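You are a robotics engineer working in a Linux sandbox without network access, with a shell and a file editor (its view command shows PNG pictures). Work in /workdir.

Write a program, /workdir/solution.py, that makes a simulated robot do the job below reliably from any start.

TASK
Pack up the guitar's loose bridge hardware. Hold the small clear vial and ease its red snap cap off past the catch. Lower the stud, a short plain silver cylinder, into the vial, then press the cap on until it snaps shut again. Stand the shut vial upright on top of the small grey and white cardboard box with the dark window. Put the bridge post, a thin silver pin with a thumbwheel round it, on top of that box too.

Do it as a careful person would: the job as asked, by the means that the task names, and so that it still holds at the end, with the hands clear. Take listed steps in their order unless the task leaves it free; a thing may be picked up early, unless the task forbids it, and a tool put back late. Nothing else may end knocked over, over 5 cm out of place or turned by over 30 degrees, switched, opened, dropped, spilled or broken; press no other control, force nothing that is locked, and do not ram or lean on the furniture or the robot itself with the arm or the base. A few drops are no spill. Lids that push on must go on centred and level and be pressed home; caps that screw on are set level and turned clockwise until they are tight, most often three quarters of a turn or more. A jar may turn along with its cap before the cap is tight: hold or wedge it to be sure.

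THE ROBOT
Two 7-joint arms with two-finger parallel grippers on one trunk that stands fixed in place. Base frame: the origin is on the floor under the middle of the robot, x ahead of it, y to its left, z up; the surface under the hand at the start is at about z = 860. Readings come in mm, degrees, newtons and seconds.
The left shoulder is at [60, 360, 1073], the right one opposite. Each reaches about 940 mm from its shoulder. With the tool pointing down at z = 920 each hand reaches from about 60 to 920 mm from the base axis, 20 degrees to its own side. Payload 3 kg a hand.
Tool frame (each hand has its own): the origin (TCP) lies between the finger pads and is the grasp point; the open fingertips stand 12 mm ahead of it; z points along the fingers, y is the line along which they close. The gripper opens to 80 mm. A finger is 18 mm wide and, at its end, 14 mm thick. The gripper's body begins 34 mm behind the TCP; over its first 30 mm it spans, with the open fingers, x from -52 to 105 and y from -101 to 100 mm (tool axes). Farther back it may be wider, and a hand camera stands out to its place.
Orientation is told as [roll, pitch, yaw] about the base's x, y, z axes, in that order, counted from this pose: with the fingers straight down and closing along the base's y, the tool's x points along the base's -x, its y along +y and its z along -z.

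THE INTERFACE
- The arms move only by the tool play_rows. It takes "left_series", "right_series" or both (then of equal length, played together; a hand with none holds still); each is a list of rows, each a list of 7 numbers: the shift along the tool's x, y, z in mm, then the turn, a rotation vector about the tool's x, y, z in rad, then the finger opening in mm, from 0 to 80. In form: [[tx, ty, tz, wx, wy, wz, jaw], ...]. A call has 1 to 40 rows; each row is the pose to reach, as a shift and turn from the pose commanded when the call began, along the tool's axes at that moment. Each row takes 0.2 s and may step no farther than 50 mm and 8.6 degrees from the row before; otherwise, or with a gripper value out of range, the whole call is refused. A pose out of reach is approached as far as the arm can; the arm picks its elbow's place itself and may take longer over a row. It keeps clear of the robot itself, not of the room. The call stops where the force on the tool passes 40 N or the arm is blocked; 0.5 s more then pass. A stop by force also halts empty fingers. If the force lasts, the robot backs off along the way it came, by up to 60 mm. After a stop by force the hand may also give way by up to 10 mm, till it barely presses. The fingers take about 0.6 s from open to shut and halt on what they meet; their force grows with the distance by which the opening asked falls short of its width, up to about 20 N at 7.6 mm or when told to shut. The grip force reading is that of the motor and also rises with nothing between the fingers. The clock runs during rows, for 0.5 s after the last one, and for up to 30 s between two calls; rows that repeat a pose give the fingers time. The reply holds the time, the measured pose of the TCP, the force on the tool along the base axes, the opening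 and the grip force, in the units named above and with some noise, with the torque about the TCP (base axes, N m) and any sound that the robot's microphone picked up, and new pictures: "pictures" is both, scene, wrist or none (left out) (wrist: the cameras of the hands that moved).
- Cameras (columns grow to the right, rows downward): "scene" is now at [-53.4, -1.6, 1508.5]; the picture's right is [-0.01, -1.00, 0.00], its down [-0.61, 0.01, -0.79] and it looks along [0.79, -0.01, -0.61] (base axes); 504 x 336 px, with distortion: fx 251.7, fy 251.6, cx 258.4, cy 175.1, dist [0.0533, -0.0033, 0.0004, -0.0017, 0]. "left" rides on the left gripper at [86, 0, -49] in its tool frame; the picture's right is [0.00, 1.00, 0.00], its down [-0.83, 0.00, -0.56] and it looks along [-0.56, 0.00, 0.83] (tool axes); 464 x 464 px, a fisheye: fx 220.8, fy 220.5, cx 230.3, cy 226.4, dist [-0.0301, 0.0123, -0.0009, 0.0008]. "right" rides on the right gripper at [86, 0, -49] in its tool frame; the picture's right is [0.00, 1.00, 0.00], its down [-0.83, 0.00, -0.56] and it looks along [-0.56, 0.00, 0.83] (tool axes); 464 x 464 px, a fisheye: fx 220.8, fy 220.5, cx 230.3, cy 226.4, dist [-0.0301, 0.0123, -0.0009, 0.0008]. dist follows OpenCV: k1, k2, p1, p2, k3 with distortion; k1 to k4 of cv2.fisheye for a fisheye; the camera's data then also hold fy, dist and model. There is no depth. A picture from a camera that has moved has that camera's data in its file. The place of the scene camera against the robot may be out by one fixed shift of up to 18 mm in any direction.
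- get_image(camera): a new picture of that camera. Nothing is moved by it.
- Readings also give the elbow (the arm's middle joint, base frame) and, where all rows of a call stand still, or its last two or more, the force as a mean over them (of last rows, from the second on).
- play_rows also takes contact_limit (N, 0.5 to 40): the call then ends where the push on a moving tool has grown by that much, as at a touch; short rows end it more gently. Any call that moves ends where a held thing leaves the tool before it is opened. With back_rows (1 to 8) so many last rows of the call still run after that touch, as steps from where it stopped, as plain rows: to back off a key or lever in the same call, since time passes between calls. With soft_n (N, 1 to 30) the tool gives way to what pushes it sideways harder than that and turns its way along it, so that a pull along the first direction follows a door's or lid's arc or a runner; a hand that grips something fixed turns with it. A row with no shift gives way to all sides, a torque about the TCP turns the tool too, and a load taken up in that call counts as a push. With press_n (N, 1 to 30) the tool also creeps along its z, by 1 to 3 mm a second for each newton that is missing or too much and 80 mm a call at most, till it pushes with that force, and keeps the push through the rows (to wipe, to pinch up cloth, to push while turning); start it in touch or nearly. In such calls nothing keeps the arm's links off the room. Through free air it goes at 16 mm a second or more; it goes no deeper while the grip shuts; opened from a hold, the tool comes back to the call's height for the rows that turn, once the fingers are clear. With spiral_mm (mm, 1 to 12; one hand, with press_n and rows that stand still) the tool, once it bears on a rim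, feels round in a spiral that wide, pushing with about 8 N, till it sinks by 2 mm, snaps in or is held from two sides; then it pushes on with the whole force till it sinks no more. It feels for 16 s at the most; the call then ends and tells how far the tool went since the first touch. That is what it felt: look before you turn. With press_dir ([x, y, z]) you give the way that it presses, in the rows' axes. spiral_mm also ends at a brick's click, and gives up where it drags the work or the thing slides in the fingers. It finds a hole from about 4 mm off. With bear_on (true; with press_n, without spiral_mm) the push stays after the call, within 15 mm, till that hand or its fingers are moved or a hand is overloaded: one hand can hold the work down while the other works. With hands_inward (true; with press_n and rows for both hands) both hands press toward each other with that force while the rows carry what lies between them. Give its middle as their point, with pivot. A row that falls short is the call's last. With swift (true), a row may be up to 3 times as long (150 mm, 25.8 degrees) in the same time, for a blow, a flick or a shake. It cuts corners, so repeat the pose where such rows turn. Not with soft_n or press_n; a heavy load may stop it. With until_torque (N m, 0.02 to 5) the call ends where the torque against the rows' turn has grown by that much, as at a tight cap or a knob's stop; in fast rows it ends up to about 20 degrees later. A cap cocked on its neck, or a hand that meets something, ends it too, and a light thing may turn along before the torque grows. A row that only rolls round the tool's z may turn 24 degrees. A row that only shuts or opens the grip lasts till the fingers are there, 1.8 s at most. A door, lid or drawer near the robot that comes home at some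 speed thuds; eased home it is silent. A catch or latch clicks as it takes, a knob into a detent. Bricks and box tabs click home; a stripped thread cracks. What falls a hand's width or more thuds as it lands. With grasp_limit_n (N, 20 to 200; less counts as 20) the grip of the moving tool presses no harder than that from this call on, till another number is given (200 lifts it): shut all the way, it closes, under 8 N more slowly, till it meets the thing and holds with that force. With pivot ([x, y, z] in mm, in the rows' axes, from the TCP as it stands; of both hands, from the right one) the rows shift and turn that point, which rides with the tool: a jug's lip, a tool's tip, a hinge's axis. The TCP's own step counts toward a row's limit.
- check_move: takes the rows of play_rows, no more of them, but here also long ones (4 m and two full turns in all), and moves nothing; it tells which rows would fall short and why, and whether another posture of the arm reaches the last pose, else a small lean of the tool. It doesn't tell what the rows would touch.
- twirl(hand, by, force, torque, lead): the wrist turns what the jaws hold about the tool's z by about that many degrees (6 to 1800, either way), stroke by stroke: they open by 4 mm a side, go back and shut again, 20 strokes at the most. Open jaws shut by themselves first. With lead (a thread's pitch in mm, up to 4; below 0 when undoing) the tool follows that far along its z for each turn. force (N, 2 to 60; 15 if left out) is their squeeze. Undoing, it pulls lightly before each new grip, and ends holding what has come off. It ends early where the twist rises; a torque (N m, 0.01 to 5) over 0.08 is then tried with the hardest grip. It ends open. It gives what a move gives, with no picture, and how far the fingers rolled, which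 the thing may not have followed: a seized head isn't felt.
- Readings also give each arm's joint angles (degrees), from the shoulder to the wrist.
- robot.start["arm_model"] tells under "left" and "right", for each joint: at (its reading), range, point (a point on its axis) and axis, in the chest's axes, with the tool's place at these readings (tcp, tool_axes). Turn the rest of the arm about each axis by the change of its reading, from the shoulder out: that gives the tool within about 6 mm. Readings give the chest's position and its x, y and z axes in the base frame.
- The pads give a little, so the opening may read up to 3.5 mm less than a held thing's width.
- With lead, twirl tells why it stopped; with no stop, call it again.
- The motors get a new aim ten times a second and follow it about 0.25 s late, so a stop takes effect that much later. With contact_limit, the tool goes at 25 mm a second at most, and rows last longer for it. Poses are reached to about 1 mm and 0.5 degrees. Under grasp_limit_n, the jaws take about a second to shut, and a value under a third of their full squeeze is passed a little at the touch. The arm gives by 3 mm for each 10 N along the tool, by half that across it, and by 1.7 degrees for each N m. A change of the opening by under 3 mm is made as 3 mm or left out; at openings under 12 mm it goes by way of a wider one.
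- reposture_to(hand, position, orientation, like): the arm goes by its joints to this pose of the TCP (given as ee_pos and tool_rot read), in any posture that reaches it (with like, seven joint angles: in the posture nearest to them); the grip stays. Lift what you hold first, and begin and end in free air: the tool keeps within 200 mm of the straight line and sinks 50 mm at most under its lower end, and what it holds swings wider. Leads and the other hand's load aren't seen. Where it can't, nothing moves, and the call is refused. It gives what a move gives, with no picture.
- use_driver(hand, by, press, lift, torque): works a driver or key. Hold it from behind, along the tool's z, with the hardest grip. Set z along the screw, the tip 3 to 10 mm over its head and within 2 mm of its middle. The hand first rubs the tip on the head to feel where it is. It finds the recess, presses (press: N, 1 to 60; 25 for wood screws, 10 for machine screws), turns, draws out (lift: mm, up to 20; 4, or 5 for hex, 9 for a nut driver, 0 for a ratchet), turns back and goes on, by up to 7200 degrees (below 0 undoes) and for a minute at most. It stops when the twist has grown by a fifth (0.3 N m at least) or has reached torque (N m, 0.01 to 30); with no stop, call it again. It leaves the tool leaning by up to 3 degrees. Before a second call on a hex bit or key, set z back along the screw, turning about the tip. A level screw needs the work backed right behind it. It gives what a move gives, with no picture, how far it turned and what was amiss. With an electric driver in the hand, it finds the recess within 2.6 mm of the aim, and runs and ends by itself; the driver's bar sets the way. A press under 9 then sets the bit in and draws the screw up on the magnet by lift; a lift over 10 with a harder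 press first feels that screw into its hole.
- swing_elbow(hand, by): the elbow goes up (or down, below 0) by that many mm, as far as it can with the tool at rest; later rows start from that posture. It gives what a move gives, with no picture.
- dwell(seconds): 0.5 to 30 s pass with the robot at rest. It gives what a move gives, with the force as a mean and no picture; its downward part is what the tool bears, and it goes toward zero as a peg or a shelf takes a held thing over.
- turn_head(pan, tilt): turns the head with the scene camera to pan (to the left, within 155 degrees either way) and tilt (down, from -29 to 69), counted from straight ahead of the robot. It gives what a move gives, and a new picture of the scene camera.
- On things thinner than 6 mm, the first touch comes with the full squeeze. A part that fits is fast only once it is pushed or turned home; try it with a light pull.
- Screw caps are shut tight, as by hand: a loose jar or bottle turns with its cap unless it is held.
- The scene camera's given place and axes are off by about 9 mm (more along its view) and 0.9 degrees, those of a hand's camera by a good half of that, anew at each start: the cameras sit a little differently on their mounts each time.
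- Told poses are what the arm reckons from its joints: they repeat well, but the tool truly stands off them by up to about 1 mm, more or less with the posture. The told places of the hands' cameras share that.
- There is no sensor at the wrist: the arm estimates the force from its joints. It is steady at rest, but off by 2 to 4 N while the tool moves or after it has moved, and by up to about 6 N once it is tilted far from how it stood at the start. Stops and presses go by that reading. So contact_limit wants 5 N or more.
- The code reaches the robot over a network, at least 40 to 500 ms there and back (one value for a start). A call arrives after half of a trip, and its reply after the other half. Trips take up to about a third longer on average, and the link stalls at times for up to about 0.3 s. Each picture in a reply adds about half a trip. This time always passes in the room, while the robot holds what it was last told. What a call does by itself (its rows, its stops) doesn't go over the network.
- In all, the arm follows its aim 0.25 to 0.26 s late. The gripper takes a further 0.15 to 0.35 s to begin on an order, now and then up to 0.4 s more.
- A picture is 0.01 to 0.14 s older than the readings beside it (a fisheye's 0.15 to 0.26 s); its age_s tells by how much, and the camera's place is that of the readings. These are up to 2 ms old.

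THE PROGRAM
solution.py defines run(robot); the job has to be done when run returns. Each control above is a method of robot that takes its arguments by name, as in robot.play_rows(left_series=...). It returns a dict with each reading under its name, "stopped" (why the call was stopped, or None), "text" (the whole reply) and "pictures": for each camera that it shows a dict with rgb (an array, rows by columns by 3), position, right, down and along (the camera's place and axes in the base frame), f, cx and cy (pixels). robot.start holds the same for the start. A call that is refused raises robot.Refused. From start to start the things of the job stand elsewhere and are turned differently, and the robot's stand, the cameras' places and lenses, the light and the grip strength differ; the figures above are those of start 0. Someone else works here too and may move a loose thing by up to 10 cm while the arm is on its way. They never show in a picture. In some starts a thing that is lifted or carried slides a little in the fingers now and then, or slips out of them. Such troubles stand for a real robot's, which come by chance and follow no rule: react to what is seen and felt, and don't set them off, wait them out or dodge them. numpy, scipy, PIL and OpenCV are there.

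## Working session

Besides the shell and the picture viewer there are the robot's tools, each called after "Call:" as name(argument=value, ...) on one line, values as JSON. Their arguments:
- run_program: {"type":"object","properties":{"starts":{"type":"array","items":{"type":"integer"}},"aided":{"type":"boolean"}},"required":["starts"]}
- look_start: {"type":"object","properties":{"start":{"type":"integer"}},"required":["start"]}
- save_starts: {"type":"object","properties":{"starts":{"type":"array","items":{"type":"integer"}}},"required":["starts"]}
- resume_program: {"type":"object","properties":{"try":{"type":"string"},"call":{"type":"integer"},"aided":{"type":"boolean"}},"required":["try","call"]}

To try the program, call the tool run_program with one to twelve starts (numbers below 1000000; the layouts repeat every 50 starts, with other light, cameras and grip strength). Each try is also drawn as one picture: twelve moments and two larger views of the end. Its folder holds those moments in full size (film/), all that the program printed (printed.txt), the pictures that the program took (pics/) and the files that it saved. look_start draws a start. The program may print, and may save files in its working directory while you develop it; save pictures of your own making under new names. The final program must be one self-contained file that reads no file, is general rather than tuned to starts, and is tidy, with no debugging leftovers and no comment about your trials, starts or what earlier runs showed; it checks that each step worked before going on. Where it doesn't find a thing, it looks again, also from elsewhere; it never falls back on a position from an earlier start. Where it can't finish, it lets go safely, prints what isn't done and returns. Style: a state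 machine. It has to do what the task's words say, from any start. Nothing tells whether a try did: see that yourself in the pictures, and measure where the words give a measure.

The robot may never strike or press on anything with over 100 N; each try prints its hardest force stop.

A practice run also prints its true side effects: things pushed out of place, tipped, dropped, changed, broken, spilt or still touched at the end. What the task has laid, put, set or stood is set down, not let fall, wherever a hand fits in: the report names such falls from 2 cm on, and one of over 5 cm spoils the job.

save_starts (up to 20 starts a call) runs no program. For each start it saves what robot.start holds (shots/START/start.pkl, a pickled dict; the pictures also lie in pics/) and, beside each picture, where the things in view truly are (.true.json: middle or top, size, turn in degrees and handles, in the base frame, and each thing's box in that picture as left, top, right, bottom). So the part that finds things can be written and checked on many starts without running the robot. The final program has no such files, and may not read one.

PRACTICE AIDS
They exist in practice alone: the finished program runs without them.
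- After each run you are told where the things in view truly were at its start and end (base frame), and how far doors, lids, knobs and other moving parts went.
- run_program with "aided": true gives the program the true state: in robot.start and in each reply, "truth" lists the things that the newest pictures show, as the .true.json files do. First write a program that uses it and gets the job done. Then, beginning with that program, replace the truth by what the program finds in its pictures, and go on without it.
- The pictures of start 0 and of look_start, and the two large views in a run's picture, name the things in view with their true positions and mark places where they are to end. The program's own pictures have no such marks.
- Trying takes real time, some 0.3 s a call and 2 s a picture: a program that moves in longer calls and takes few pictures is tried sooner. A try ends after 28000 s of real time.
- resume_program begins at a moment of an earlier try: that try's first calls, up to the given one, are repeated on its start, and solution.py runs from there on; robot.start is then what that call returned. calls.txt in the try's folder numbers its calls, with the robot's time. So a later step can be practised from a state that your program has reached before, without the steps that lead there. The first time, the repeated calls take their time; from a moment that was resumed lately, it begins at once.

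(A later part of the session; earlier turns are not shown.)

```bash
cd /workdir/dev; cat build.py shim.py x_fault.py fb.py dv2.py mont.py
```

```text
import sys,re
s=open('/workdir/dev/sol.py').read()
if len(sys.argv)>1 and sys.argv[1]=='final': open('/workdir/solution.py','w').write(s); sys.exit()
st=s[s.index('    # -- the states'):s.index('    # -- setbacks')]
names='\n'.join(f'def {n}(self)' for n in re.findall(r'def (\w+)\(self\)',st))
extra=open(sys.argv[1]).read() if len(sys.argv)>1 else ''
open('/workdir/solution.py','w').write(s+f'\n_SRC_STATES={names!r}\n'+open('/workdir/dev/shim.py').read()+extra)


# ================================================================ development only
import pickle as _pk, time as _time, traceback as _tb
_N = {'cap': 'red vial cap', 'vial': 'fret wire vial', 'stud': 'tailpiece stud', 'post': 'bridge post', 'box': 'bridge box'}
_T, _S = {}, {'n': 0, 'calls': 0, 'f': None, 'state': '', 'job': None, 'shown': {}}
np.set_printoptions(suppress=True, precision=1, linewidth=200)
def _log(*a):
    if _S['f'] is None: _S['f'] = open('log.txt', 'w')
    print(*a, file=_S['f']); _S['f'].flush()
_call = Link.call
def _call2(self, control, **kw):
    r = _call(self, control, **kw); _S['calls'] += 1
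    for x in r.get('truth') or []: _T[x['name']] = x
    if control == 'play_rows':
        h = 'left' if 'left_series' in kw else 'right'
        ex = ' | '.join(l for l in r['text'].split('\n') if not l.startswith(('t:', 'left_', 'right_', 'chest', 'head pan', 'left joints', 'right joints')))
        _log(f"    #{_S['calls']} t{r['t']:.0f} {h[0]} n{len(kw[h+'_series'])}", np.array(r[h + '_ee_pos']), np.array(r[h + '_tool_rot']), 'F', np.array(r[h + '_wrist_force']), 'gap', r[h + '_finger_gap'], 'J7', r[h + '_joint angles'][6], 'cl' if 'contact_limit' in kw else '', ex[:140])
    elif 'heard' in r['text']: _log('    heard', re.findall('heard: (.*)', r['text']))
    return r
Link.call = _call2
_look = Hand.look
def _look2(self):
    v = _look(self); r = self.link.readings; pic = dict(r['pictures'][self.name]); pic.update(p=self.tcp, R=self.tool, gap=self.gap, truth=r.get('truth'), hand=self.name, mount=self.mount)
    tag = f"{_S['n']:02d}_{_S['state']}"; _S['n'] += 1; _pk.dump(pic, open(tag + '.pkl', 'wb')); s = ''
    for k, n in _N.items():
        t = _T.get(n)
        if t and _S['shown'].get(k) != (t['centre'], t['yaw'], t['tilt']):
            _S['shown'][k] = (t['centre'], t['yaw'], t['tilt']); s += f" {k}{_S['shown'][k]}"
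    _log(f"  #{_S['calls']} look", tag, self.name, s); return v
Hand.look = _look2
def _err(s):
    t = _T.get(_N[{'vial':'cap','open vial':'vial'}.get(s.kind.name,s.kind.name)])
    if not t: return ''
    c = np.array(t['centre'])
    if s.kind.name == 'post' and s.rest.name == 'lying': c = c - 6.8 * heading(t['yaw'])
    return f"err {(s.place - c)[:2]} yaw {s.yaw} dyaw {(s.yaw - t['yaw'] + 180) % 360 - 180:.0f}"
_ident = identify
def identify(view, kind, near, *a, **k):
    s = _ident(view, kind, near, *a, **k); _log('      ident', kind.name, s.rest.name, s.place, f'{s.score:.2f}', _err(s)); return s
_spots = likely_spots
def likely_spots(*a, **k):
    r = _spots(*a, **k); _log('      spots', [round(float(x[0]), 2) for x in r[:5]]); return r
def _wrap(name):
    f = globals()[name]
    def g(*a, **k):
        r = f(*a, **k); _log('     ', name, r); return r
    globals()[name] = g
for _n in ('locate_box', 'free_spot', 'cap_top_under', 'mount_from_fingers', 'changed_places', 'long_way'): _wrap(_n)
def _state(name):
    f = getattr(Job, name)
    def g(self, *a):
        _S['state'] = name; _log('STATE', name)
        try: return f(self, *a)
        except Setback as e: _log('SETBACK', e); raise
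    g.__name__ = name; setattr(Job, name, g)
for _n in re.findall(r'def (\w+)\(self\)', _SRC_STATES): _state(_n)
_run = run
def run(robot):
    for x in robot.start.get('truth') or []: _T[x['name']] = x
    try: _run(robot)
    except Exception: _log(_tb.format_exc()); raise

# fault injection for practice: opens the fingers on the way, as a slip would
import os as _os, json as _json
_start = re.search(r'start(\d+)', _os.getcwd())
_FAULTS = [list(f) for f in FAULTS.get(int(_start[1]) if _start else -1, [])]   # [state, mm carried in that state]
_play = Hand.play
_C = {'state': None, 'mm': 0}
def _play2(self, rows, **o):
    if _C['state'] != _S['state']: _C.update(state=_S['state'], mm=0)
    f = next((f for f in _FAULTS if f[0] == _S['state']), None)
    if not (f and self.holds) or 'contact_limit' in o or (self.name == 'left' and _S['job'].cap_offset is not None): return _play(self, rows, **o)
    P = np.vstack([np.zeros(3), np.array(rows, float)[:, :3]]); run = _C['mm'] + np.cumsum(np.linalg.norm(np.diff(P, axis=0), axis=1))
    if run[-1] < f[1]: _C['mm'] = run[-1]; return _play(self, rows, **o)
    k = int(np.argmax(run >= f[1])); _FAULTS.remove(f); g = self.gap + 5
    ser = [[*map(float, r), self.jaw if i < k else g] for i, r in enumerate(rows[:k + 4])]
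    ser += [ser[-1]] * min(3, 40 - len(ser))
    self.link.call('play_rows', **{self.name + '_series': ser}); _log('FAULT', f, self.tcp)
    self.link.call('dwell', seconds=1.0)
    return _play(self, [[0] * 6] * 3)
Hand.play = _play2
_init = Job.__init__
def _init2(self, robot): _init(self, robot); _S['job'] = self
Job.__init__ = _init2
import sys,subprocess
open('/workdir/dev/x_f.py','w').write('\nFAULTS='+sys.argv[1]+'\n'+open('/workdir/dev/x_fault.py').read())
subprocess.run(['python3','/workdir/dev/build.py','/workdir/dev/x_f.py'])
import pickle,glob,sys,importlib,numpy as np,cv2
sys.path.insert(0,'/workdir/dev')
import sol; from sol import *
def load(f):
    p=pickle.load(open(f,'rb')); v=View(p,p['p'],p['R'],p['gap'],p['mount']); v.truth={x['name']:x for x in p.get('truth') or []}; return v
def top(v,c,half,step,z=860):
    g=level_grid(np.array([c[0],c[1],z],float),half,step); im=v.sample(g)*v.sees(g)[...,None]
    return np.ascontiguousarray(im.transpose(1,0,2)[::-1,::-1,::-1]).clip(0,255).astype(np.uint8)  # x up, y left
def px(p,c,half,step): return int((c[1]+half-p[1])/step),int((c[0]+half-p[0])/step)
import sys,pickle,numpy as np,cv2
from PIL import Image
def load(f):
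    if f.endswith('.pkl'): return pickle.load(open(f,'rb'))['rgb']
    return np.array(Image.open(f).convert('RGB'))
def mont(ims,cols,scale,out,labels=None):
    ims=[cv2.resize(i,None,fx=scale,fy=scale,interpolation=cv2.INTER_CUBIC) for i in ims]
    h=max(i.shape[0] for i in ims); w=max(i.shape[1] for i in ims)
    rows=(len(ims)+cols-1)//cols; M=np.zeros((rows*h,cols*w,3),np.uint8)
    for k,i in enumerate(ims):
        i=i.copy()
        if labels: cv2.putText(i,str(labels[k]),(3,14),0,0.5,(255,255,0),1)
        M[k//cols*h:k//cols*h+i.shape[0],k%cols*w:k%cols*w+i.shape[1]]=i
    Image.fromarray(M).save(out)
if __name__=='__main__':
    cols=int(sys.argv[1]); sc=float(sys.argv[2]); a=sys.argv[3:]; crop=None
    if ',' in a[0]: crop=[int(v) for v in a[0].split(',')]; a=a[1:]
    ims=[load(f) for f in a]
    if crop: ims=[i[crop[1]:crop[3],crop[0]:crop[2]] for i in ims]
    mont(ims,cols,sc,'/workdir/dev/m.png',[f.split('/')[-1] for f in a])
```

Call:
run_program(starts=[1,2,4], aided=true)

```text
start 1: the program ran to its end; ended at 342 s after 206 calls; force stops 0; side effects: none; picture: runs/014_start1/film.png
truly, at the start (base frame, mm): fret wire vial middle [550.0, 150.0, 878.0], turned -90.0 degrees; tailpiece stud middle [847.0, -160.0, 868.0], turned -90.0 degrees; bridge box middle [798.0, -212.0, 876.0], turned -68.0 degrees; bridge post middle [432.0, 259.0, 867.0], turned 150.0 degrees; red vial cap middle [550.0, 150.0, 902.0], turned -90.0 degrees; unfinished guitar body middle [598.0, -290.0, 899.0], turned -95.0 degrees; green pencil middle [659.0, -417.0, 925.0], turned 121.0 degrees; body routing template middle [521.0, -188.0, 868.0], turned -90.0 degrees; drill chuck key middle [782.0, -300.0, 869.0], turned -180.0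 degrees; caliper slider middle [734.0, 61.0, 867.0], slid to -0.0 (shut 0.0, open 110.0); small yellow screwdriver middle [793.0, -316.0, 866.0], turned 43.0 degrees; box flap middle [773.0, -153.0, 877.0], turned to -0.0 degrees (shut 0.0, open 150.0); amber screwdriver middle [814.0, -320.0, 868.0], turned 53.0 degrees; maple headstock veneer middle [745.0, 430.0, 861.0], turned -93.0 degrees; cavity cover template middle [695.0, 0.0, 862.0], turned -90.0 degrees; vernier caliper middle [712.0, 8.0, 866.0], turned -106.0 degrees
truly, at the end (base frame, mm): fret wire vial middle [816.0, -248.0, 911.0], turned 23.0 degrees; bridge box middle [798.0, -212.0, 876.0], turned -68.0 degrees; bridge post middle [785.0, -175.0, 900.0], turned 114.0 degrees; test box toggle switch middle [753.0, -80.0, 908.0], turned to 32.0 degrees (shut 32.0, open -32.0); red vial cap middle [816.0, -248.0, 935.0], turned 23.0 degrees; box flap middle [774.0, -153.0, 877.0], turned to -0.0 degrees (shut 0.0, open 150.0); test box level knob middle [802.0, -28.0, 903.0], turned to 0.0 degrees (shut 0.0, open 270.0); pickup test box middle [789.0, -53.0, 880.0], turned -122.0 degrees; drill chuck key middle [782.0, -300.0, 869.0], turned -180.0 degrees; vernier caliper middle [712.0, 8.0, 866.0], turned -106.0 degrees; cavity cover template middle [695.0, 0.0, 862.0], turned -90.0 degrees; small yellow screwdriver middle [793.0, -316.0, 866.0], turned 43.0 degrees; amber screwdriver middle [814.0, -320.0, 868.0], turned 53.0 degrees; caliper slider middle [734.0, 61.0, 867.0], slid to -0.0 (shut 0.0, open 110.0); long steel ruler middle [972.0, -264.0, 886.0], turned -107.0 degrees; unfinished guitar body middle [598.0, -290.0, 899.0], turned -95.0 degrees
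truly, parts that move: caliper slider slides from 0 (shut) to 110 (open) mm: -0 at the start, -0 to -0 on the way, -0 at the end; box flap turns from 0 (shut) to 150 (open) degrees: -0 at the start, -0 to -0 on the way, -0 at the end; middle bench drawer slides from 0 (shut) to 340 (open) mm: 0 at the start, 0 to 0 on the way, 0 at the end; test box level knob turns from 0 (shut) to 270 (open) degrees: 0 at the start, 0 to 0 on the way, 0 at the end; ceiling spotlight switch turns from -28 (shut) to 28 (open) degrees: 28 at the start, 28 to 28 on the way, 28 at the end; bench lamp switch turns from -28 (shut) to 28 (open) degrees: 28 at the start, 28 to 28 on the way, 28 at the end; test box toggle switch turns from 32 (shut) to -32 (open) degrees: 32 at the start, 32 to 32 on the way, 32 at the end; notebook cover turns from 0 (shut) to 175 (open) degrees: -0 at the start, -0 to -0 on the way, -0 at the end
The job is done.

start 2: the program ran to its end; ended at 589 s after 383 calls; force stops 2, the hardest at 40 N; side effects: none; picture: runs/014_start2/film.png
truly, at the start (base frame, mm): fret wire vial middle [500.0, 100.0, 878.0], turned -90.0 degrees; tailpiece stud middle [797.0, -210.0, 868.0], turned -90.0 degrees; bridge box middle [748.0, -262.0, 876.0], turned -68.0 degrees; bridge post middle [457.0, 403.0, 867.0], turned -20.0 degrees; body routing template middle [470.0, -238.0, 868.0], turned -90.0 degrees; unfinished guitar body middle [548.0, -340.0, 899.0], turned -95.0 degrees; red vial cap middle [500.0, 100.0, 902.0], turned -90.0 degrees; box flap middle [723.0, -203.0, 877.0], turned to -0.0 degrees (shut 0.0, open 150.0); cavity cover template middle [645.0, -50.0, 862.0], turned -90.0 degrees; test box level knob middle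 [752.0, -78.0, 903.0], turned to 0.0 degrees (shut 0.0, open 270.0); vernier caliper middle [662.0, -42.0, 866.0], turned -106.0 degrees; pickup test box middle [739.0, -103.0, 880.0], turned -122.0 degrees; green pencil middle [609.0, -467.0, 925.0], turned 121.0 degrees; caliper slider middle [684.0, 11.0, 867.0], slid to -0.0 (shut 0.0, open 110.0); drill chuck key middle [732.0, -351.0, 869.0], turned -180.0 degrees; small yellow screwdriver middle [743.0, -367.0, 866.0], turned 43.0 degrees
truly, at the end (base frame, mm): fret wire vial middle [762.0, -298.0, 911.0], turned 93.0 degrees; tailpiece stud middle [762.0, -296.0, 904.0], turned -41.0 degrees; bridge box middle [748.0, -262.0, 876.0], turned -68.0 degrees; bridge post middle [729.0, -226.0, 901.0], turned -154.0 degrees; red vial cap middle [762.0, -298.0, 935.0], turned 92.0 degrees; box flap middle [723.0, -203.0, 877.0], turned to -0.0 degrees (shut 0.0, open 150.0); test box toggle switch middle [703.0, -130.0, 908.0], turned to 32.0 degrees (shut 32.0, open -32.0); test box level knob middle [752.0, -78.0, 903.0], turned to -0.0 degrees (shut 0.0, open 270.0); pickup test box middle [739.0, -103.0, 880.0], turned -122.0 degrees; long steel ruler middle [922.0, -314.0, 886.0], turned -107.0 degrees; drill chuck key middle [732.0, -351.0, 869.0], turned -180.0 degrees; small yellow screwdriver middle [743.0, -367.0, 866.0], turned 43.0 degrees; amber screwdriver middle [764.0, -371.0, 868.0], turned 53.0 degrees; vernier caliper middle [661.0, -43.0, 866.0], turned -107.0 degrees; cavity cover template middle [645.0, -50.0, 862.0], turned -90.0 degrees; black centre punch middle [756.0, -424.0, 865.0], turned -123.0 degrees
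truly, parts that move: box flap turns from 0 (shut) to 150 (open) degrees: -0 at the start, -0 to -0 on the way, -0 at the end; test box level knob turns from 0 (shut) to 270 (open) degrees: 0 at the start, 0 to 0 on the way, -0 at the end; caliper slider slides from 0 (shut) to 110 (open) mm: -0 at the start, -0 to -0 on the way, 0 at the end; middle bench drawer slides from 0 (shut) to 340 (open) mm: 0 at the start, 0 to 0 on the way, 0 at the end; test box toggle switch turns from 32 (shut) to -32 (open) degrees: 32 at the start, 32 to 32 on the way, 32 at the end; ceiling spotlight switch turns from -28 (shut) to 28 (open) degrees: 28 at the start, 28 to 28 on the way, 28 at the end; bench lamp switch turns from -28 (shut) to 28 (open) degrees: 28 at the start, 28 to 28 on the way, 28 at the end; notebook cover turns from 0 (shut) to 175 (open) degrees: -0 at the start, -0 to -0 on the way, -0 at the end
insert_stud: the stud slipped out of the right hand
tip_up: the right hand was stopped: stopped in row 1 (right hand): the force on the tool passed its limit at 40 N (the readings are from after the stop); the commanded pose is now the measured one
stand_vial: the vial slipped out of the right hand
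put_post: the post slipped out of the right hand
take_post: the fingers didn't get round the post
take_post: the right hand was stopped: stopped in row 3 (right hand): the force on the tool passed its limit at 40 N (the readings are from after the stop); the commanded pose is now the measured one
The job is done.

start 4: the program ran to its end; ended at 637 s after 477 calls; force stops 0; side effects: fret vial is still touched; bridge stud was dropped, not set down; picture: runs/014_start4/film.png
truly, at the start (base frame, mm): fret wire vial middle [500.0, 100.0, 878.0], turned -90.0 degrees; tailpiece stud middle [797.0, -210.0, 868.0], turned -90.0 degrees; bridge box middle [748.0, -262.0, 876.0], turned -68.0 degrees; bridge post middle [537.0, 123.0, 867.0], turned 122.0 degrees; red vial cap middle [500.0, 100.0, 902.0], turned -90.0 degrees; body routing template middle [470.0, -238.0, 868.0], turned -90.0 degrees; unfinished guitar body middle [548.0, -340.0, 899.0], turned -95.0 degrees; box flap middle [723.0, -203.0, 877.0], turned to -0.0 degrees (shut 0.0, open 150.0); cavity cover template middle [645.0, -50.0, 862.0], turned -90.0 degrees; green pencil middle [609.0, -467.0, 925.0], turned 121.0 degrees; vernier caliper middle [662.0, -42.0, 866.0], turned -106.0 degrees; test box level knob middle [752.0, -78.0, 903.0], turned to 0.0 degrees (shut 0.0, open 270.0); pickup test box middle [739.0, -103.0, 880.0], turned -122.0 degrees; drill chuck key middle [732.0, -351.0, 869.0], turned -180.0 degrees; caliper slider middle [684.0, 11.0, 867.0], slid to -0.0 (shut 0.0, open 110.0); maple headstock veneer middle [695.0, 380.0, 861.0], turned -93.0 degrees
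truly, at the end (base frame, mm): fret wire vial middle [530.0, 499.0, 1009.0], turned 90.0 degrees; tailpiece stud middle [770.0, -126.0, 868.0], turned -120.0 degrees; bridge box middle [748.0, -262.0, 876.0], turned -68.0 degrees; bridge post middle [537.0, 123.0, 867.0], turned 122.0 degrees; pickup test box middle [739.0, -103.0, 880.0], turned -122.0 degrees; test box level knob middle [752.0, -78.0, 903.0], turned to 0.0 degrees (shut 0.0, open 270.0); test box toggle switch middle [704.0, -130.0, 908.0], turned to 32.0 degrees (shut 32.0, open -32.0); box flap middle [723.0, -203.0, 877.0], turned to -0.0 degrees (shut 0.0, open 150.0); vernier caliper middle [662.0, -42.0, 866.0], turned -106.0 degrees; cavity cover template middle [645.0, -50.0, 862.0], turned -90.0 degrees; caliper slider middle [684.0, 11.0, 867.0], slid to -0.0 (shut 0.0, open 110.0); drill chuck key middle [732.0, -351.0, 869.0], turned -180.0 degrees; long steel ruler middle [922.0, -314.0, 886.0], turned -107.0 degrees; maple headstock veneer middle [695.0, 380.0, 861.0], turned -93.0 degrees; amber screwdriver middle [764.0, -371.0, 868.0], turned 53.0 degrees; middle bench drawer middle [553.0, 400.0, 731.0], slid to 0.0 (shut 0.0, open 340.0)
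truly, parts that move: box flap turns from 0 (shut) to 150 (open) degrees: -0 at the start, -0 to -0 on the way, -0 at the end; test box level knob turns from 0 (shut) to 270 (open) degrees: 0 at the start, 0 to 0 on the way, 0 at the end; caliper slider slides from 0 (shut) to 110 (open) mm: -0 at the start, -0 to -0 on the way, -0 at the end; middle bench drawer slides from 0 (shut) to 340 (open) mm: 0 at the start, 0 to 0 on the way, 0 at the end; test box toggle switch turns from 32 (shut) to -32 (open) degrees: 32 at the start, 32 to 32 on the way, 32 at the end; notebook cover turns from 0 (shut) to 175 (open) degrees: -0 at the start, -0 to -0 on the way, -0 at the end; right bench drawer slides from 0 (shut) to 340 (open) mm: 62 at the start, 62 to 62 on the way, 62 at the end
hand_over: the vial slipped out of the right hand
insert_stud: the stud slipped out of the right hand
bring_round: the fingers didn't get round the stud
bring_round: the fingers didn't get round the stud
bring_round: the fingers didn't get round the stud
bring_round: the fingers didn't get round the stud
bring_round: the fingers didn't get round the stud
bring_round: the fingers didn't get round the stud
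bring_round: the fingers didn't get round the stud
bring_round: the fingers didn't get round the stud
bring_round: the fingers didn't get round the stud
bring_round: the fingers didn't get round the stud
bring_round: the fingers didn't get round the stud
Not done: put the stud in, shut the vial, stand the vial on the box, put the post on the box
```

```bash
cd /workdir; cut -c1-190 runs/014_start2/log.txt | awk '/FAULT/{p=1} p' | grep -v '^    #' | head -190
```

```text
FAULT ['insert_stud', 190] [746.  -54.  954.5]
SETBACK the stud slipped out of the right hand
STATE take_stud
  #92 look 21_take_stud right  vial([530.0, 502.0, 1008.0], -90.0, 1) stud([806.0, -209.0, 867.0], 96.0, 90)
      spots [0.45, 0.41, 0.31, 0.28, 0.2]
      ident stud upright [660.8  37.6 876. ] 0.43 err [-145.2  246.6] yaw 0 dyaw -96
      ident stud upright [ 640.8 -115.3  876. ] 0.58 err [-165.2   93.7] yaw 0 dyaw -96
      ident stud lying [669.9 -53.8 867. ] 0.34 err [-136.1  155.2] yaw 70 dyaw -26
      ident stud lying [710.2  21.6 867. ] 0.39 err [-95.8 230.6] yaw 80 dyaw -16
      ident stud lying [ 666.3 -180.4  867. ] 0.22 err [-139.7   28.6] yaw 100 dyaw 4
  #95 look 22_take_stud right 
      spots [0.37, 0.35, 0.22, 0.21, 0.17]
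      ident stud lying [677.6 -37.1 867. ] 0.38 err [-128.4  171.9] yaw 160 dyaw 64
      ident stud upright [664.  -81.3 876. ] 0.36 err [-142.   127.7] yaw 0 dyaw -96
      ident stud lying [ 649.4 -129.9  867. ] 0.43 err [-156.6   79.1] yaw 160 dyaw 64
      ident stud lying [ 663.6 -170.9  867. ] 0.34 err [-142.4   38.1] yaw 110 dyaw 14
      ident stud upright [ 701.2 -136.8  876. ] 0.44 err [-104.8   72.2] yaw 0 dyaw -96
  #99 look 23_take_stud right 
      spots [0.34, 0.29, 0.16]
      ident stud upright [658.   39.9 876. ] 0.34 err [-148.   248.9] yaw 0 dyaw -96
      ident stud lying [675.4 -37.5 867. ] 0.34 err [-130.6  171.5] yaw 70 dyaw -26
      ident stud upright [748.8 116.1 876. ] 0.10 err [-57.2 325.1] yaw 0 dyaw -96
  #102 look 24_take_stud right 
  #104 look 25_take_stud right 
  #106 look 26_take_stud right 
  #108 look 27_take_stud right  vial([530.0, 502.0, 1009.0], -90.0, 1)
  #110 look 28_take_stud right 
  #112 look 29_take_stud right  vial([530.0, 502.0, 1008.0], -90.0, 1)
      changed_places [(np.float64(0.1563030930603892), array([ 824. , -268.6,  934. ])), (np.float64(0.7028542122843299), array([ 810.5, -210.1,  874. ])), (np.float64(0.2347913728918774), a
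  #115 look 30_take_stud right  vial([530.0, 502.0, 1009.0], -90.0, 1)
      spots [0.79, 0.47, 0.29, 0.22]
      ident stud lying [ 805.8 -209.6  867. ] 0.48 err [-0.2 -0.6] yaw 10 dyaw -86
      ident stud lying [ 762.7 -138.6  867. ] 0.28 err [-43.3  70.4] yaw 60 dyaw -36
      ident stud lying [787.7 -82.7 867. ] 0.16 err [-18.3 126.3] yaw 20 dyaw -76
      ident stud lying [ 750.3 -201.9  867. ] 0.43 err [-55.7   7.1] yaw 110 dyaw 14
STATE bring_round
  #117 look 31_bring_round right 
      ident stud lying [ 805.8 -209.1  867. ] 0.49 err [-0.2 -0.1] yaw 10 dyaw -86
STATE set_aside
  #128 look 32_set_aside right  stud([541.0, 90.0, 942.0], -90.0, 91)
      free_spot [480. 106. 860.]
STATE take_stud
  #136 look 33_take_stud right  stud([481.0, 107.0, 867.0], -90.0, 90)
      spots [0.77, 0.17]
      ident stud lying [478.9 106.9 867. ] 0.43 err [-2.1 -0.1] yaw 0 dyaw 90
      ident stud lying [581.9  -4.6 867. ] 0.11 err [ 100.9 -111.6] yaw 30 dyaw 120
  #138 look 34_take_stud right 
      spots [0.76, 0.24, 0.15]
      ident stud lying [478.9 107.2 867. ] 0.46 err [-2.1  0.2] yaw 0 dyaw 90
      ident stud upright [582.1   7.2 876. ] 0.11 err [101.1 -99.8] yaw 0 dyaw 90
      ident stud lying [471.2  54.  867. ] 0.27 err [ -9.8 -53. ] yaw 30 dyaw 120
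STATE tip_up
  #142 look 35_tip_up right 
      ident stud lying [479.9 106.2 867. ] 0.46 err [-1.1 -0.8] yaw 0 dyaw 90
SETBACK the right hand was stopped: stopped in row 1 (right hand): the force on the tool passed its limit at 40 N (the readings are from after the stop); the commanded pose is now the measur
STATE take_stud
  #151 look 36_take_stud right  vial([530.0, 502.0, 1009.0], -90.0, 0) stud([481.0, 105.0, 867.0], -90.0, 90)
      spots [0.75, 0.23, 0.16]
      ident stud lying [481.7 104.6 867. ] 0.40 err [ 0.7 -0.4] yaw 10 dyaw 100
      ident stud lying [345.4  88.4 867. ] 0.44 err [-135.6  -16.6] yaw 90 dyaw -180
      ident stud lying [568.5 -22.4 867. ] 0.10 err [  87.5 -127.4] yaw 50 dyaw 140
  #153 look 37_take_stud right 
      spots [0.76, 0.34]
      ident stud lying [481.  103.3 867. ] 0.47 err [ 0.  -1.7] yaw 0 dyaw 90
      ident stud lying [476.3  46.7 867. ] 0.48 err [ -4.7 -58.3] yaw 20 dyaw 110
STATE tip_up
  #155 look 38_tip_up right 
      ident stud lying [480.  104.8 867. ] 0.43 err [-1.  -0.2] yaw 0 dyaw 90
STATE take_stud
  #168 look 39_take_stud right  stud([476.0, 106.0, 868.0], -56.0, 0)
      spots [0.68, 0.17, 0.16]
      ident stud upright [477.1 105.2 876. ] 0.54 err [ 1.1 -0.8] yaw 0 dyaw 56
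      ident stud lying [344.3  87.7 867. ] 0.46 err [-131.7  -18.3] yaw 90 dyaw 146
      ident stud lying [568.  -22.6 867. ] 0.11 err [  92.  -128.6] yaw 50 dyaw 106
  #170 look 40_take_stud right 
      spots [0.68, 0.34]
      ident stud upright [476.6 104.  876. ] 0.51 err [ 0.6 -2. ] yaw 0 dyaw 56
      ident stud lying [477.1  46.5 867. ] 0.50 err [  1.1 -59.5] yaw 20 dyaw 76
  #174 look 41_take_stud right 
      ident stud upright [475.6 105.  876. ] 0.61 err [-0.4 -1. ] yaw 0 dyaw 56
STATE insert_stud
STATE take_cap
  #194 look 42_take_cap right  vial([529.0, 172.0, 1009.0], -90.0, 0) stud([529.0, 172.0, 1002.0], 157.0, 0)
      ident cap upright [481.5  32.  866. ] 0.78 err [-0.5 -1. ] yaw 0 dyaw 90
STATE shut_vial
STATE take_back
  #211 look 43_take_back right  cap([529.0, 172.0, 1033.0], -91.0, 0)
      cap_top_under 1039.6
STATE stand_vial
FAULT ['stand_vial', 220] [689.8  28.3 984.9]
SETBACK the vial slipped out of the right hand
STATE take_vial
  #226 look 44_take_vial right  cap([612.0, 84.0, 872.0], 9.0, 90) vial([616.0, 60.0, 872.0], 9.0, 90) stud([616.0, 54.0, 869.0], 8.0, 90)
      spots [0.4]
      ident vial lying [612.  83. 872.] 0.42 err [-0. -1.] yaw 96 dyaw 87
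  #228 look 45_take_vial right 
      spots [0.41]
      ident vial lying [610.8  82.6 872. ] 0.67 err [-1.2 -1.4] yaw 99 dyaw 90
STATE bring_round
  #230 look 46_bring_round right 
      ident vial lying [610.8  82.6 872. ] 0.66 err [-1.2 -1.4] yaw 99 dyaw 90
STATE set_aside
  #239 look 47_set_aside right  cap([401.0, 89.0, 947.0], 91.0, 90) vial([425.0, 89.0, 947.0], 91.0, 90) stud([431.0, 90.0, 945.0], 88.0, 90)
      free_spot [480.  90. 860.]
STATE take_vial
  #247 look 48_take_vial right  cap([462.0, 91.0, 872.0], 90.0, 90) vial([486.0, 91.0, 872.0], 90.0, 90) stud([491.0, 91.0, 869.0], 90.0, 90)
      spots [0.39]
      ident vial lying [461.8  89.9 872. ] 0.54 err [-0.2 -1.1] yaw 180 dyaw 90
  #249 look 49_take_vial right 
      spots [0.37]
      ident vial lying [461.9  89.2 872. ] 0.64 err [-0.1 -1.8] yaw 180 dyaw 90
STATE tip_up
  #251 look 50_tip_up right 
      ident vial lying [460.9  90.2 872. ] 0.71 err [-1.1 -0.8] yaw 180 dyaw 90
STATE take_vial
  #266 look 51_take_vial right  cap([478.0, 91.0, 902.0], 160.0, 0) vial([478.0, 91.0, 878.0], 160.0, 0) stud([477.0, 91.0, 871.0], 26.0, 0)
      spots [0.82]
      ident vial upright [479.6  90.  902. ] 0.76 err [ 1.6 -1. ] yaw 0 dyaw -160
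  #268 look 52_take_vial right 
      spots [0.82]
      ident vial upright [479.3  89.2 902. ] 0.78 err [ 1.3 -1.8] yaw 0 dyaw -160
  #271 look 53_take_vial right 
      ident vial upright [477.3  89.2 902. ] 0.77 err [-0.7 -1.8] yaw 0 dyaw -160
STATE stand_vial
  #282 look 54_stand_vial right  cap([793.0, -206.0, 1002.0], 122.0, 1) vial([793.0, -206.0, 978.0], 123.0, 1) stud([793.0, -205.0, 971.0], -12.0, 1)
      locate_box (array([ 745.5, -261.5,  893. ]), np.float64(292.0))
  #290 look 55_stand_vial right  cap([762.0, -298.0, 935.0], 92.0, 0) vial([762.0, -298.0, 911.0], 93.0, 0) stud([762.0, -296.0, 904.0], -41.0, 0)
      locate_box (array([ 745.5, -261.5,  893. ]), np.float64(292.0))
      ident vial upright [ 759.7 -298.7  935. ] 0.62 err [-2.3 -0.7] yaw 0 dyaw -92
STATE take_post
  #293 look 56_take_post left 
      spots [0.67, 0.3, 0.29, 0.28, 0.26]
      ident post lying [450.5 408.2 867.9] 0.40 err [-0.1  2.9] yaw 340 dyaw 0
      ident post lying [521.  542.  867.9] 0.29 err [ 70.4 136.7] yaw 30 dyaw 50
      ident post lying [794.5 240.2 867.9] 0.34 err [ 343.9 -165.1] yaw 300 dyaw -40
      ident post upright [656.   31.7 861.8] 0.33 err [ 199.  -371.3] yaw 0 dyaw 20
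      ident post lying [774.2 453.2 867.9] 0.17 err [323.6  47.9] yaw 70 dyaw 90
  #296 look 57_take_post left 
      spots [0.52, 0.23]
      ident post lying [450.  405.8 867.9] 0.43 err [-0.6  0.4] yaw 340 dyaw 0
      ident post lying [457.2 438.  867.9] 0.21 err [ 6.6 32.7] yaw 240 dyaw -100
STATE bring_round
  #298 look 58_bring_round left 
      ident post lying [450.  406.2 867.9] 0.44 err [-0.6  0.9] yaw 340 dyaw 0
STATE set_aside
  #309 look 59_set_aside left  post([546.0, 73.0, 943.0], -14.0, 5)
      free_spot [480.  90. 860.]
STATE take_post
  #319 look 60_take_post right  post([488.0, 88.0, 867.0], -14.0, 5)
      spots [0.55, 0.2, 0.17, 0.17]
      ident post lying [479.5  89.2 867.9] 0.49 err [-1.9 -0.4] yaw 350 dyaw 4
      ident post lying [378.8 -45.  867.9] 0.27 err [-102.7 -134.6] yaw 20 dyaw 34
      ident post lying [566.5 -23.2 867.9] 0.21 err [  85.1 -112.9] yaw 20 dyaw 34
      ident post lying [601.    1.  867.9] 0.24 err [119.6 -88.6] yaw 230 dyaw -116
  #321 look 61_take_post right 
      spots [0.5, 0.22]
      ident post lying [479.8  89.8 867.9] 0.41 err [-1.7  0.1] yaw 350 dyaw 4
      ident post lying [589.   -4.  867.9] 0.22 err [107.6 -93.6] yaw 240 dyaw -106
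  #325 look 62_take_post right 
      ident post lying [479.8  87.2 867.9] 0.35 err [-1.7 -2.4] yaw 350 dyaw 4
STATE put_post
FAULT ['put_post', 300] [680.1 -81.1 950.1]
SETBACK the post slipped out of the right hand
STATE take_post
  #341 look 63_take_post right  post([622.0, -84.0, 872.0], 38.0, 104)
      spots [0.74, 0.43, 0.38, 0.3, 0.24]
      ident post upright [617.7 -83.5 861.8] 0.62 err [-4.3  0.5] yaw 0 dyaw -38
      ident post lying [663.4  34.9 867.9] 0.31 err [ 46.7 123.1] yaw 140 dyaw 102
      ident post lying [ 633.1 -114.8  867.9] 0.44 err [ 16.5 -26.7] yaw 290 dyaw -108
      ident post lying [665.1 -68.6 867.9] 0.23 err [48.5 19.6] yaw 270 dyaw -128
      ident post lying [ 692.4 -141.1  867.9] 0.44 err [ 75.7 -52.9] yaw 310 dyaw -88
  #343 look 64_take_post right 
      spots [0.78, 0.41, 0.37, 0.33, 0.32]
      ident post upright [619.5 -84.4 861.8] 0.69 err [-2.5 -0.4] yaw 0 dyaw -38
      ident post lying [ 683.9 -114.8  867.9] 0.30 err [ 67.3 -26.6] yaw 270 dyaw -128
      ident post lying [670.7 -48.3 867.9] 0.34 err [54.  39.9] yaw 40 dyaw 2
      ident post lying [ 630.2 -117.8  867.9] 0.44 err [ 13.5 -29.6] yaw 30 dyaw -8
      ident post lying [ 559.9 -135.3  867.9] 0.24 err [-56.7 -47.1] yaw 170 dyaw 132
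  #347 look 65_take_post right 
      ident post upright [618.  -86.9 861.8] 0.44 err [-4.  -2.9] yaw 0 dyaw -38
SETBACK the fingers didn't get round the post
STATE take_post
  #355 look 66_take_post right 
      spots [0.73, 0.38, 0.37, 0.32, 0.28]
      ident post upright [621.3 -85.  861.8] 0.65 err [-0.7 -1. ] yaw 0 dyaw -38
      ident post lying [ 637.  -116.7  867.9] 0.38 err [ 20.4 -28.5] yaw 290 dyaw -108
      ident post lying [ 545.5 -131.4  867.9] 0.37 err [-71.1 -43.3] yaw 190 dyaw 152
      ident post lying [659.   42.1 867.9] 0.29 err [ 42.4 130.2] yaw 40 dyaw 2
      ident post lying [ 700.8 -142.9  867.9] 0.43 err [ 84.1 -54.8] yaw 310 dyaw -88
  #357 look 67_take_post right 
```

View /workdir/runs/014_start4/film.png

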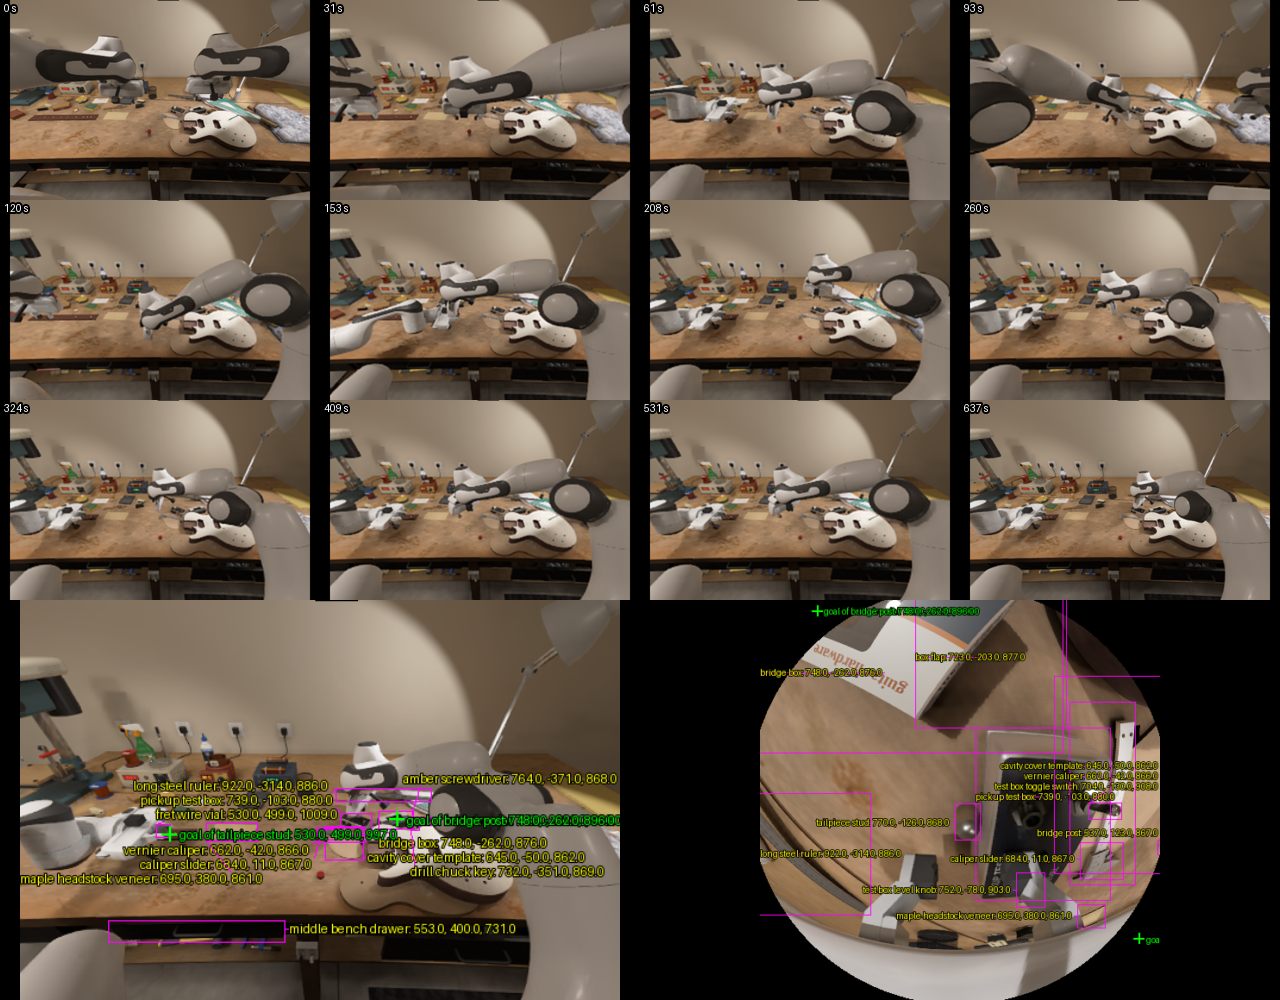

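```bash
cd /workdir; cut -c1-260 runs/014_start4/log.txt | awk '/FAULT..*insert/{p=1} p' | grep -v '^      ident.*err .*[0-9][0-9][0-9]\.' | head -120 | grep -v "n[0-9][0-9] " | cut -c1-200
```

```text
FAULT ['insert_stud', 130] [ 764.2 -106.5  954. ]
    #131 t196 r n3 [ 764.2 -106.6  954. ] [  0.    0.2 163.1] F [ 1.1 -0.7  0.8] gap 0.0 J7 -133.4  
SETBACK the stud slipped out of the right hand
    #133 t200 r n3 [ 764.2 -106.6  954. ] [  0.    0.2 163.1] F [ 0.9 -0.6  0.8] gap 32.1 J7 -133.4  
    #134 t200 r n1 [ 763.5 -106.7  964.5] [  0.    0.2 163.1] F [ 1.6 -0.6 -0.3] gap 32.1 J7 -133.6  
STATE take_stud
    #135 t202 r n4 [ 697.2  -85.5 1038.8] [  0.    0.2 163.1] F [-0.2  2.4  0.6] gap 32.1 J7 -130.5  
  #136 look 28_take_stud right  stud([770.0, -126.0, 868.0], -120.0, 0)
      spots [0.32, 0.31, 0.28, 0.27, 0.24]
      ident stud lying [676.6 -27.6 867. ] 0.32 err [-93.4  98.4] yaw 80 dyaw -160
      ident stud lying [783.1 -70.3 867. ] 0.42 err [13.1 55.7] yaw 70 dyaw -170
    #138 t209 r n5 [575.6 -95.5 965.2] [  0.    0.  163.1] F [ 1.7  1.7 -0.5] gap 32.1 J7 -128.2  
    #139 t210 r n2 [576.3 -94.4 957.8] [  0.   -0.1 163.1] F [-0.1 -0.1  1.4] gap 32.1 J7 -127.6  
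  #140 look 29_take_stud right  vial([531.0, 499.0, 1009.0], 90.0, 1)
      spots [0.42, 0.26, 0.18, 0.15]
      ident stud lying [671.3 -54.6 867. ] 0.39 err [-98.7  71.4] yaw 160 dyaw -80
    #141 t212 r n2 [576.2 -94.8 964.8] [  0.   -0.1 163.1] F [1.  1.5 0.7] gap 32.1 J7 -128.1  
    #142 t213 r n5 [716.2 -49.4 965. ] [  0.1  -0.2 163.1] F [-0.5  1.  -0.3] gap 32.1 J7 -127.3  
    #143 t214 r n2 [716.4 -50.  958.4] [ -0.1   0.4 163.1] F [0.8 1.6 0.5] gap 32.1 J7 -127.0  
  #144 look 30_take_stud right 
      spots [0.26, 0.25, 0.2, 0.15]
      ident stud lying [673.4 -42.  867. ] 0.24 err [-96.6  84. ] yaw 80 dyaw -160
      ident stud upright [783.1 -75.3 876. ] 0.41 err [13.1 50.7] yaw 0 dyaw 120
      ident stud lying [737.8 -47.6 867. ] 0.41 err [-32.2  78.4] yaw 140 dyaw -100
    #145 t216 r n2 [716.4 -49.9 965. ] [ -0.2   0.4 163.1] F [-0.2  0.6  0.3] gap 32.1 J7 -127.1  
  #147 look 31_take_stud right  vial([531.0, 499.0, 1008.0], 90.0, 1)
    #148 t220 r n5 [ 556.9  119.2 1010. ] [  -0.2    0.  -135.8] F [0.7 0.7 2.6] gap 79.9 J7 -165.6  
  #149 look 32_take_stud right  vial([530.0, 500.0, 1009.0], 90.0, 1)
    #150 t222 r n5 [ 637.7   15.2 1009.9] [  -0.1    0.  -147.4] F [-0.1  1.7  0.2] gap 79.9 J7 -166.2  
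  #151 look 33_take_stud right 
    #152 t224 r n5 [ 699.8 -101.4 1009.8] [  -0.1    0.2 -157.7] F [-0.2  2.   0.1] gap 79.9 J7 -168.1  
  #153 look 34_take_stud right 
    #154 t225 r n5 [ 736.8 -228.5 1011. ] [  -0.1    0.1 -169.4] F [ 0.8  2.3 -0.2] gap 79.9 J7 -168.9  
  #155 look 35_take_stud right  vial([531.0, 499.0, 1008.0], 90.0, 1)
    #156 t227 r n5 [ 750.5 -359.9 1010.2] [   0.2    0.2 -179.7] F [-0.4  1.2  1.1] gap 79.9 J7 -170.6  
  #157 look 36_take_stud right  vial([531.0, 499.0, 1009.0], 90.0, 1)
      changed_places [(np.float64(0.48662769210554924), array([ 770.2, -124.6,  879. ])), (np.float64(0.26555979560043297), array([560.2,  41.9, 934. ])), (np.float64(0.3238714341286092), array([524.2
    #158 t233 r n8 [ 699.9 -124.2  964.3] [   0.    -0.2 -179.8] F [-0.4 -1.   1.3] gap 79.9 J7 -148.1  
    #159 t234 r n2 [ 700.7 -125.2  958.6] [   0.    -0.2 -179.9] F [0.4 0.4 0. ] gap 79.9 J7 -148.1  
  #160 look 37_take_stud right  vial([530.0, 499.0, 1009.0], 90.0, 0)
      spots [0.27, 0.25, 0.24, 0.21, 0.2]
      ident stud lying [ 670.4 -185.3  867. ] 0.20 err [-99.6 -59.3] yaw 100 dyaw -140
      ident stud lying [741.6 -34.3 867. ] 0.45 err [-28.4  91.7] yaw 150 dyaw -90
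      ident stud lying [673.2 -37.8 867. ] 0.27 err [-96.8  88.2] yaw 80 dyaw -160
      long_way 66.99085100449206
STATE bring_round
    #161 t236 r n2 [ 700.7 -125.3  965.3] [   0.    -0.2 -179.9] F [ 0.7  1.1 -0.4] gap 79.9 J7 -148.3  
    #163 t241 r n2 [ 774.3 -115.5  949.2] [-0.1  0.  67.1] F [0.2 1.3 1.2] gap 32.4 J7 -44.0  
    #164 t242 r n2 [ 769.9 -125.2  949.9] [-0.1  0.  67.1] F [-0.4  1.7 -0.5] gap 32.4 J7 -44.4  
    #165 t243 r n2 [ 769.9 -124.1  948.8] [-0.1  0.  67.1] F [-1.   1.3  1.2] gap 32.4 J7 -44.4  
    #166 t244 r n2 [ 770.5 -124.   949.2] [-0.1  0.  67.1] F [0.8 1.  1.3] gap 32.4 J7 -44.4  
    #168 t247 r n1 [ 770.4 -124.6  910.4] [ 0.3  0.2 67.1] F [0.3 0.2 0.6] gap 32.4 J7 -44.3  
SETBACK the fingers didn't get round the stud
    #169 t248 r n4 [ 770.5 -124.5  964.9] [ 0.4  0.2 67.1] F [-0.2 -0.1 -0.1] gap 32.4 J7 -44.7  
STATE take_stud
    #170 t251 r n8 [ 743.8  -60.3 1039.1] [ -0.4   0.  112. ] F [-0.6  0.4 -0.6] gap 32.4 J7 -82.3  
  #171 look 38_take_stud right 
      spots [0.31, 0.27, 0.26, 0.25, 0.21]
      ident stud lying [744.  -40.6 867. ] 0.40 err [-26.   85.4] yaw 140 dyaw -100
      ident stud lying [782.9 -68.5 867. ] 0.40 err [12.9 57.5] yaw 70 dyaw -170
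    #172 t253 r n5 [623.9 -62.3 965.4] [  0.1  -0.2 112. ] F [-0.1  3.2  1.4] gap 32.4 J7 -77.2  
    #173 t254 r n2 [625.2 -62.  958.3] [  0.1  -0.2 112. ] F [-1.   1.6  1.2] gap 32.4 J7 -77.0  
  #174 look 39_take_stud right 
      spots [0.41, 0.29, 0.28, 0.21, 0.17]
      ident stud lying [770.6 -30.9 867. ] 0.39 err [ 0.6 95.1] yaw 150 dyaw -90
      ident stud upright [ 701.8 -134.8  876. ] 0.44 err [-68.2  -8.8] yaw 0 dyaw 120
    #175 t255 r n2 [625.  -62.1 964.5] [  0.1  -0.2 112. ] F [-0.5  1.4 -0.2] gap 32.4 J7 -77.2  
    #176 t256 r n5 [717.5  25.2 964.6] [ -0.1   0.4 112. ] F [-1.5 -0.3  1. ] gap 32.4 J7 -74.5  
    #177 t257 r n2 [717.9  23.8 958.5] [  0.1  -0.2 111.9] F [1.  1.3 1.2] gap 32.4 J7 -74.8  
  #178 look 40_take_stud right 
      spots [0.42, 0.4, 0.23, 0.18]
      ident stud lying [676.6 -37.1 867. ] 0.43 err [-93.4  88.9] yaw 70 dyaw -170
    #179 t259 r n2 [718.   24.3 965.2] [  0.1  -0.2 112. ] F [ 1.3  1.2 -1.2] gap 32.4 J7 -74.9  
    #180 t260 r n4 [636.5 100.3 964.6] [ -0.4   0.  112. ] F [ 1.3 -1.1  0.2] gap 32.4 J7 -65.2  
    #181 t261 r n2 [637.6  99.8 957.9] [  0.2   0.2 111.9] F [-0.4  1.8  0.5] gap 32.4 J7 -65.3  
  #182 look 41_take_stud right 
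      spots [0.46, 0.31]
    #183 t262 r n2 [637.9  99.5 964.5] [  0.2   0.2 111.9] F [0.2 0.  0. ] gap 32.4 J7 -65.4  
    #184 t264 r n5 [517.7 179.  964.6] [ -0.4   0.  112. ] F [1.1 1.2 1. ] gap 32.4 J7 -53.1  
    #185 t265 r n2 [519.2 178.8 959.2] [  0.   -0.2 111.9] F [-0.6  0.6  0.5] gap 32.4 J7 -53.4  
  #186 look 42_take_stud right  vial([530.0, 500.0, 1009.0], 90.0, 0)
      spots [0.59]
    #187 t266 r n2 [519.6 178.6 964.2] [  0.1  -0.2 111.9] F [-1.2  0.8 -0.6] gap 32.4 J7 -53.5  
  #189 look 43_take_stud right 
    #190 t272 r n5 [ 555.9  119.3 1009.7] [   0.    0. -136.] F [-0.8  1.1  1.1] gap 79.9 J7 -165.2  
  #191 look 44_take_stud right  vial([530.0, 499.0, 1009.0], 90.0, 0)
    #192 t274 r n5 [ 638.7   15.7 1010.1] [   0.1    0.1 -147. ] F [-1.   1.1  1.1] gap 79.9 J7 -166.4  
  #193 look 45_take_stud right 
    #194 t275 r n5 [ 699.9 -102.4 1010.1] [  -0.1   -0.3 -158.2] F [-0.4  1.8  0. ] gap 79.9 J7 -167.7  
  #195 look 46_take_stud right 
    #196 t277 r n5 [ 736.8 -227.5 1010.5] [  -0.1    0.1 -168.9] F [0.5 0.7 1.7] gap 79.9 J7 -169.1  
  #197 look 47_take_stud right 
    #198 t278 r n5 [ 750.1 -360.7 1009.8] [   0.     0.2 -180. ] F [ 0.4  1.2 -0.3] gap 79.9 J7 -170.5  
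  #199 look 48_take_stud right 
      changed_places [(np.float64(0.47947426879433086), array([ 770.2, -126.1,  879. ])), (np.float64(0.2664639482866394), array([561.7,  41.9, 934. ])), (np.float64(0.2733588324995856), array([530.2,
    #200 t284 r n8 [ 700.4 -125.3  964.9] [  0.2  -0.4 180. ] F [-0.9 -0.7  0.7] gap 79.9 J7 -148.0  
    #201 t286 r n2 [ 700.3 -126.3  957.8] [  0.1   0.1 179.9] F [-1.1  1.7  1.1] gap 79.9 J7 -147.7  
  #202 look 49_take_stud right 
      spots [0.27, 0.25, 0.25, 0.21, 0.2]
      ident stud lying [ 671.9 -184.3  867. ] 0.20 err [-98.1 -58.3] yaw 80 dyaw -160
      ident stud lying [741.6 -34.1 867. ] 0.45 err [-28.4  91.9] yaw 150 dyaw -90
      ident stud upright [675.2 -58.8 876. ] 0.24 err [-94.8  67.2] yaw 0 dyaw 120
      ident stud lying [674.7 -33.7 867. ] 0.26 err [-95.3  92.3] yaw 80 dyaw -160
      long_way 65.10530277923115
STATE bring_round
    #203 t287 r n2 [ 700.1 -126.5  965.3] [  0.1   0.1 179.9] F [0.6 0.8 0.5] gap 79.9 J7 -147.9  
    #205 t292 r n2 [ 774.8 -117.9  950. ] [-0.1  0.1 65. ] F [0.5 0.5 1.2] gap 31.6 J7 -42.0  
    #206 t293 r n2 [ 770.2 -126.2  950.4] [-0.1  0.1 65. ] F [1.6 1.5 0.4] gap 31.6 J7 -42.4  
    #208 t296 r n1 [ 770.3 -125.8  910.6] [-0.1  0.1 65. ] F [-1.   1.2  0.4] gap 31.6 J7 -42.1  
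SETBACK the fingers didn't get round the stud
    #209 t298 r n4 [ 770.2 -126.3  965.3] [-0.1  0.1 65. ] F [ 0.7 -0.2 -0.8] gap 31.6 J7 -42.5  
STATE take_stud
    #210 t300 r n8 [ 746.7  -59.8 1039. ] [  0.1   0.1 109.9] F [0.5 0.  0.2] gap 31.6 J7 -80.4  
```

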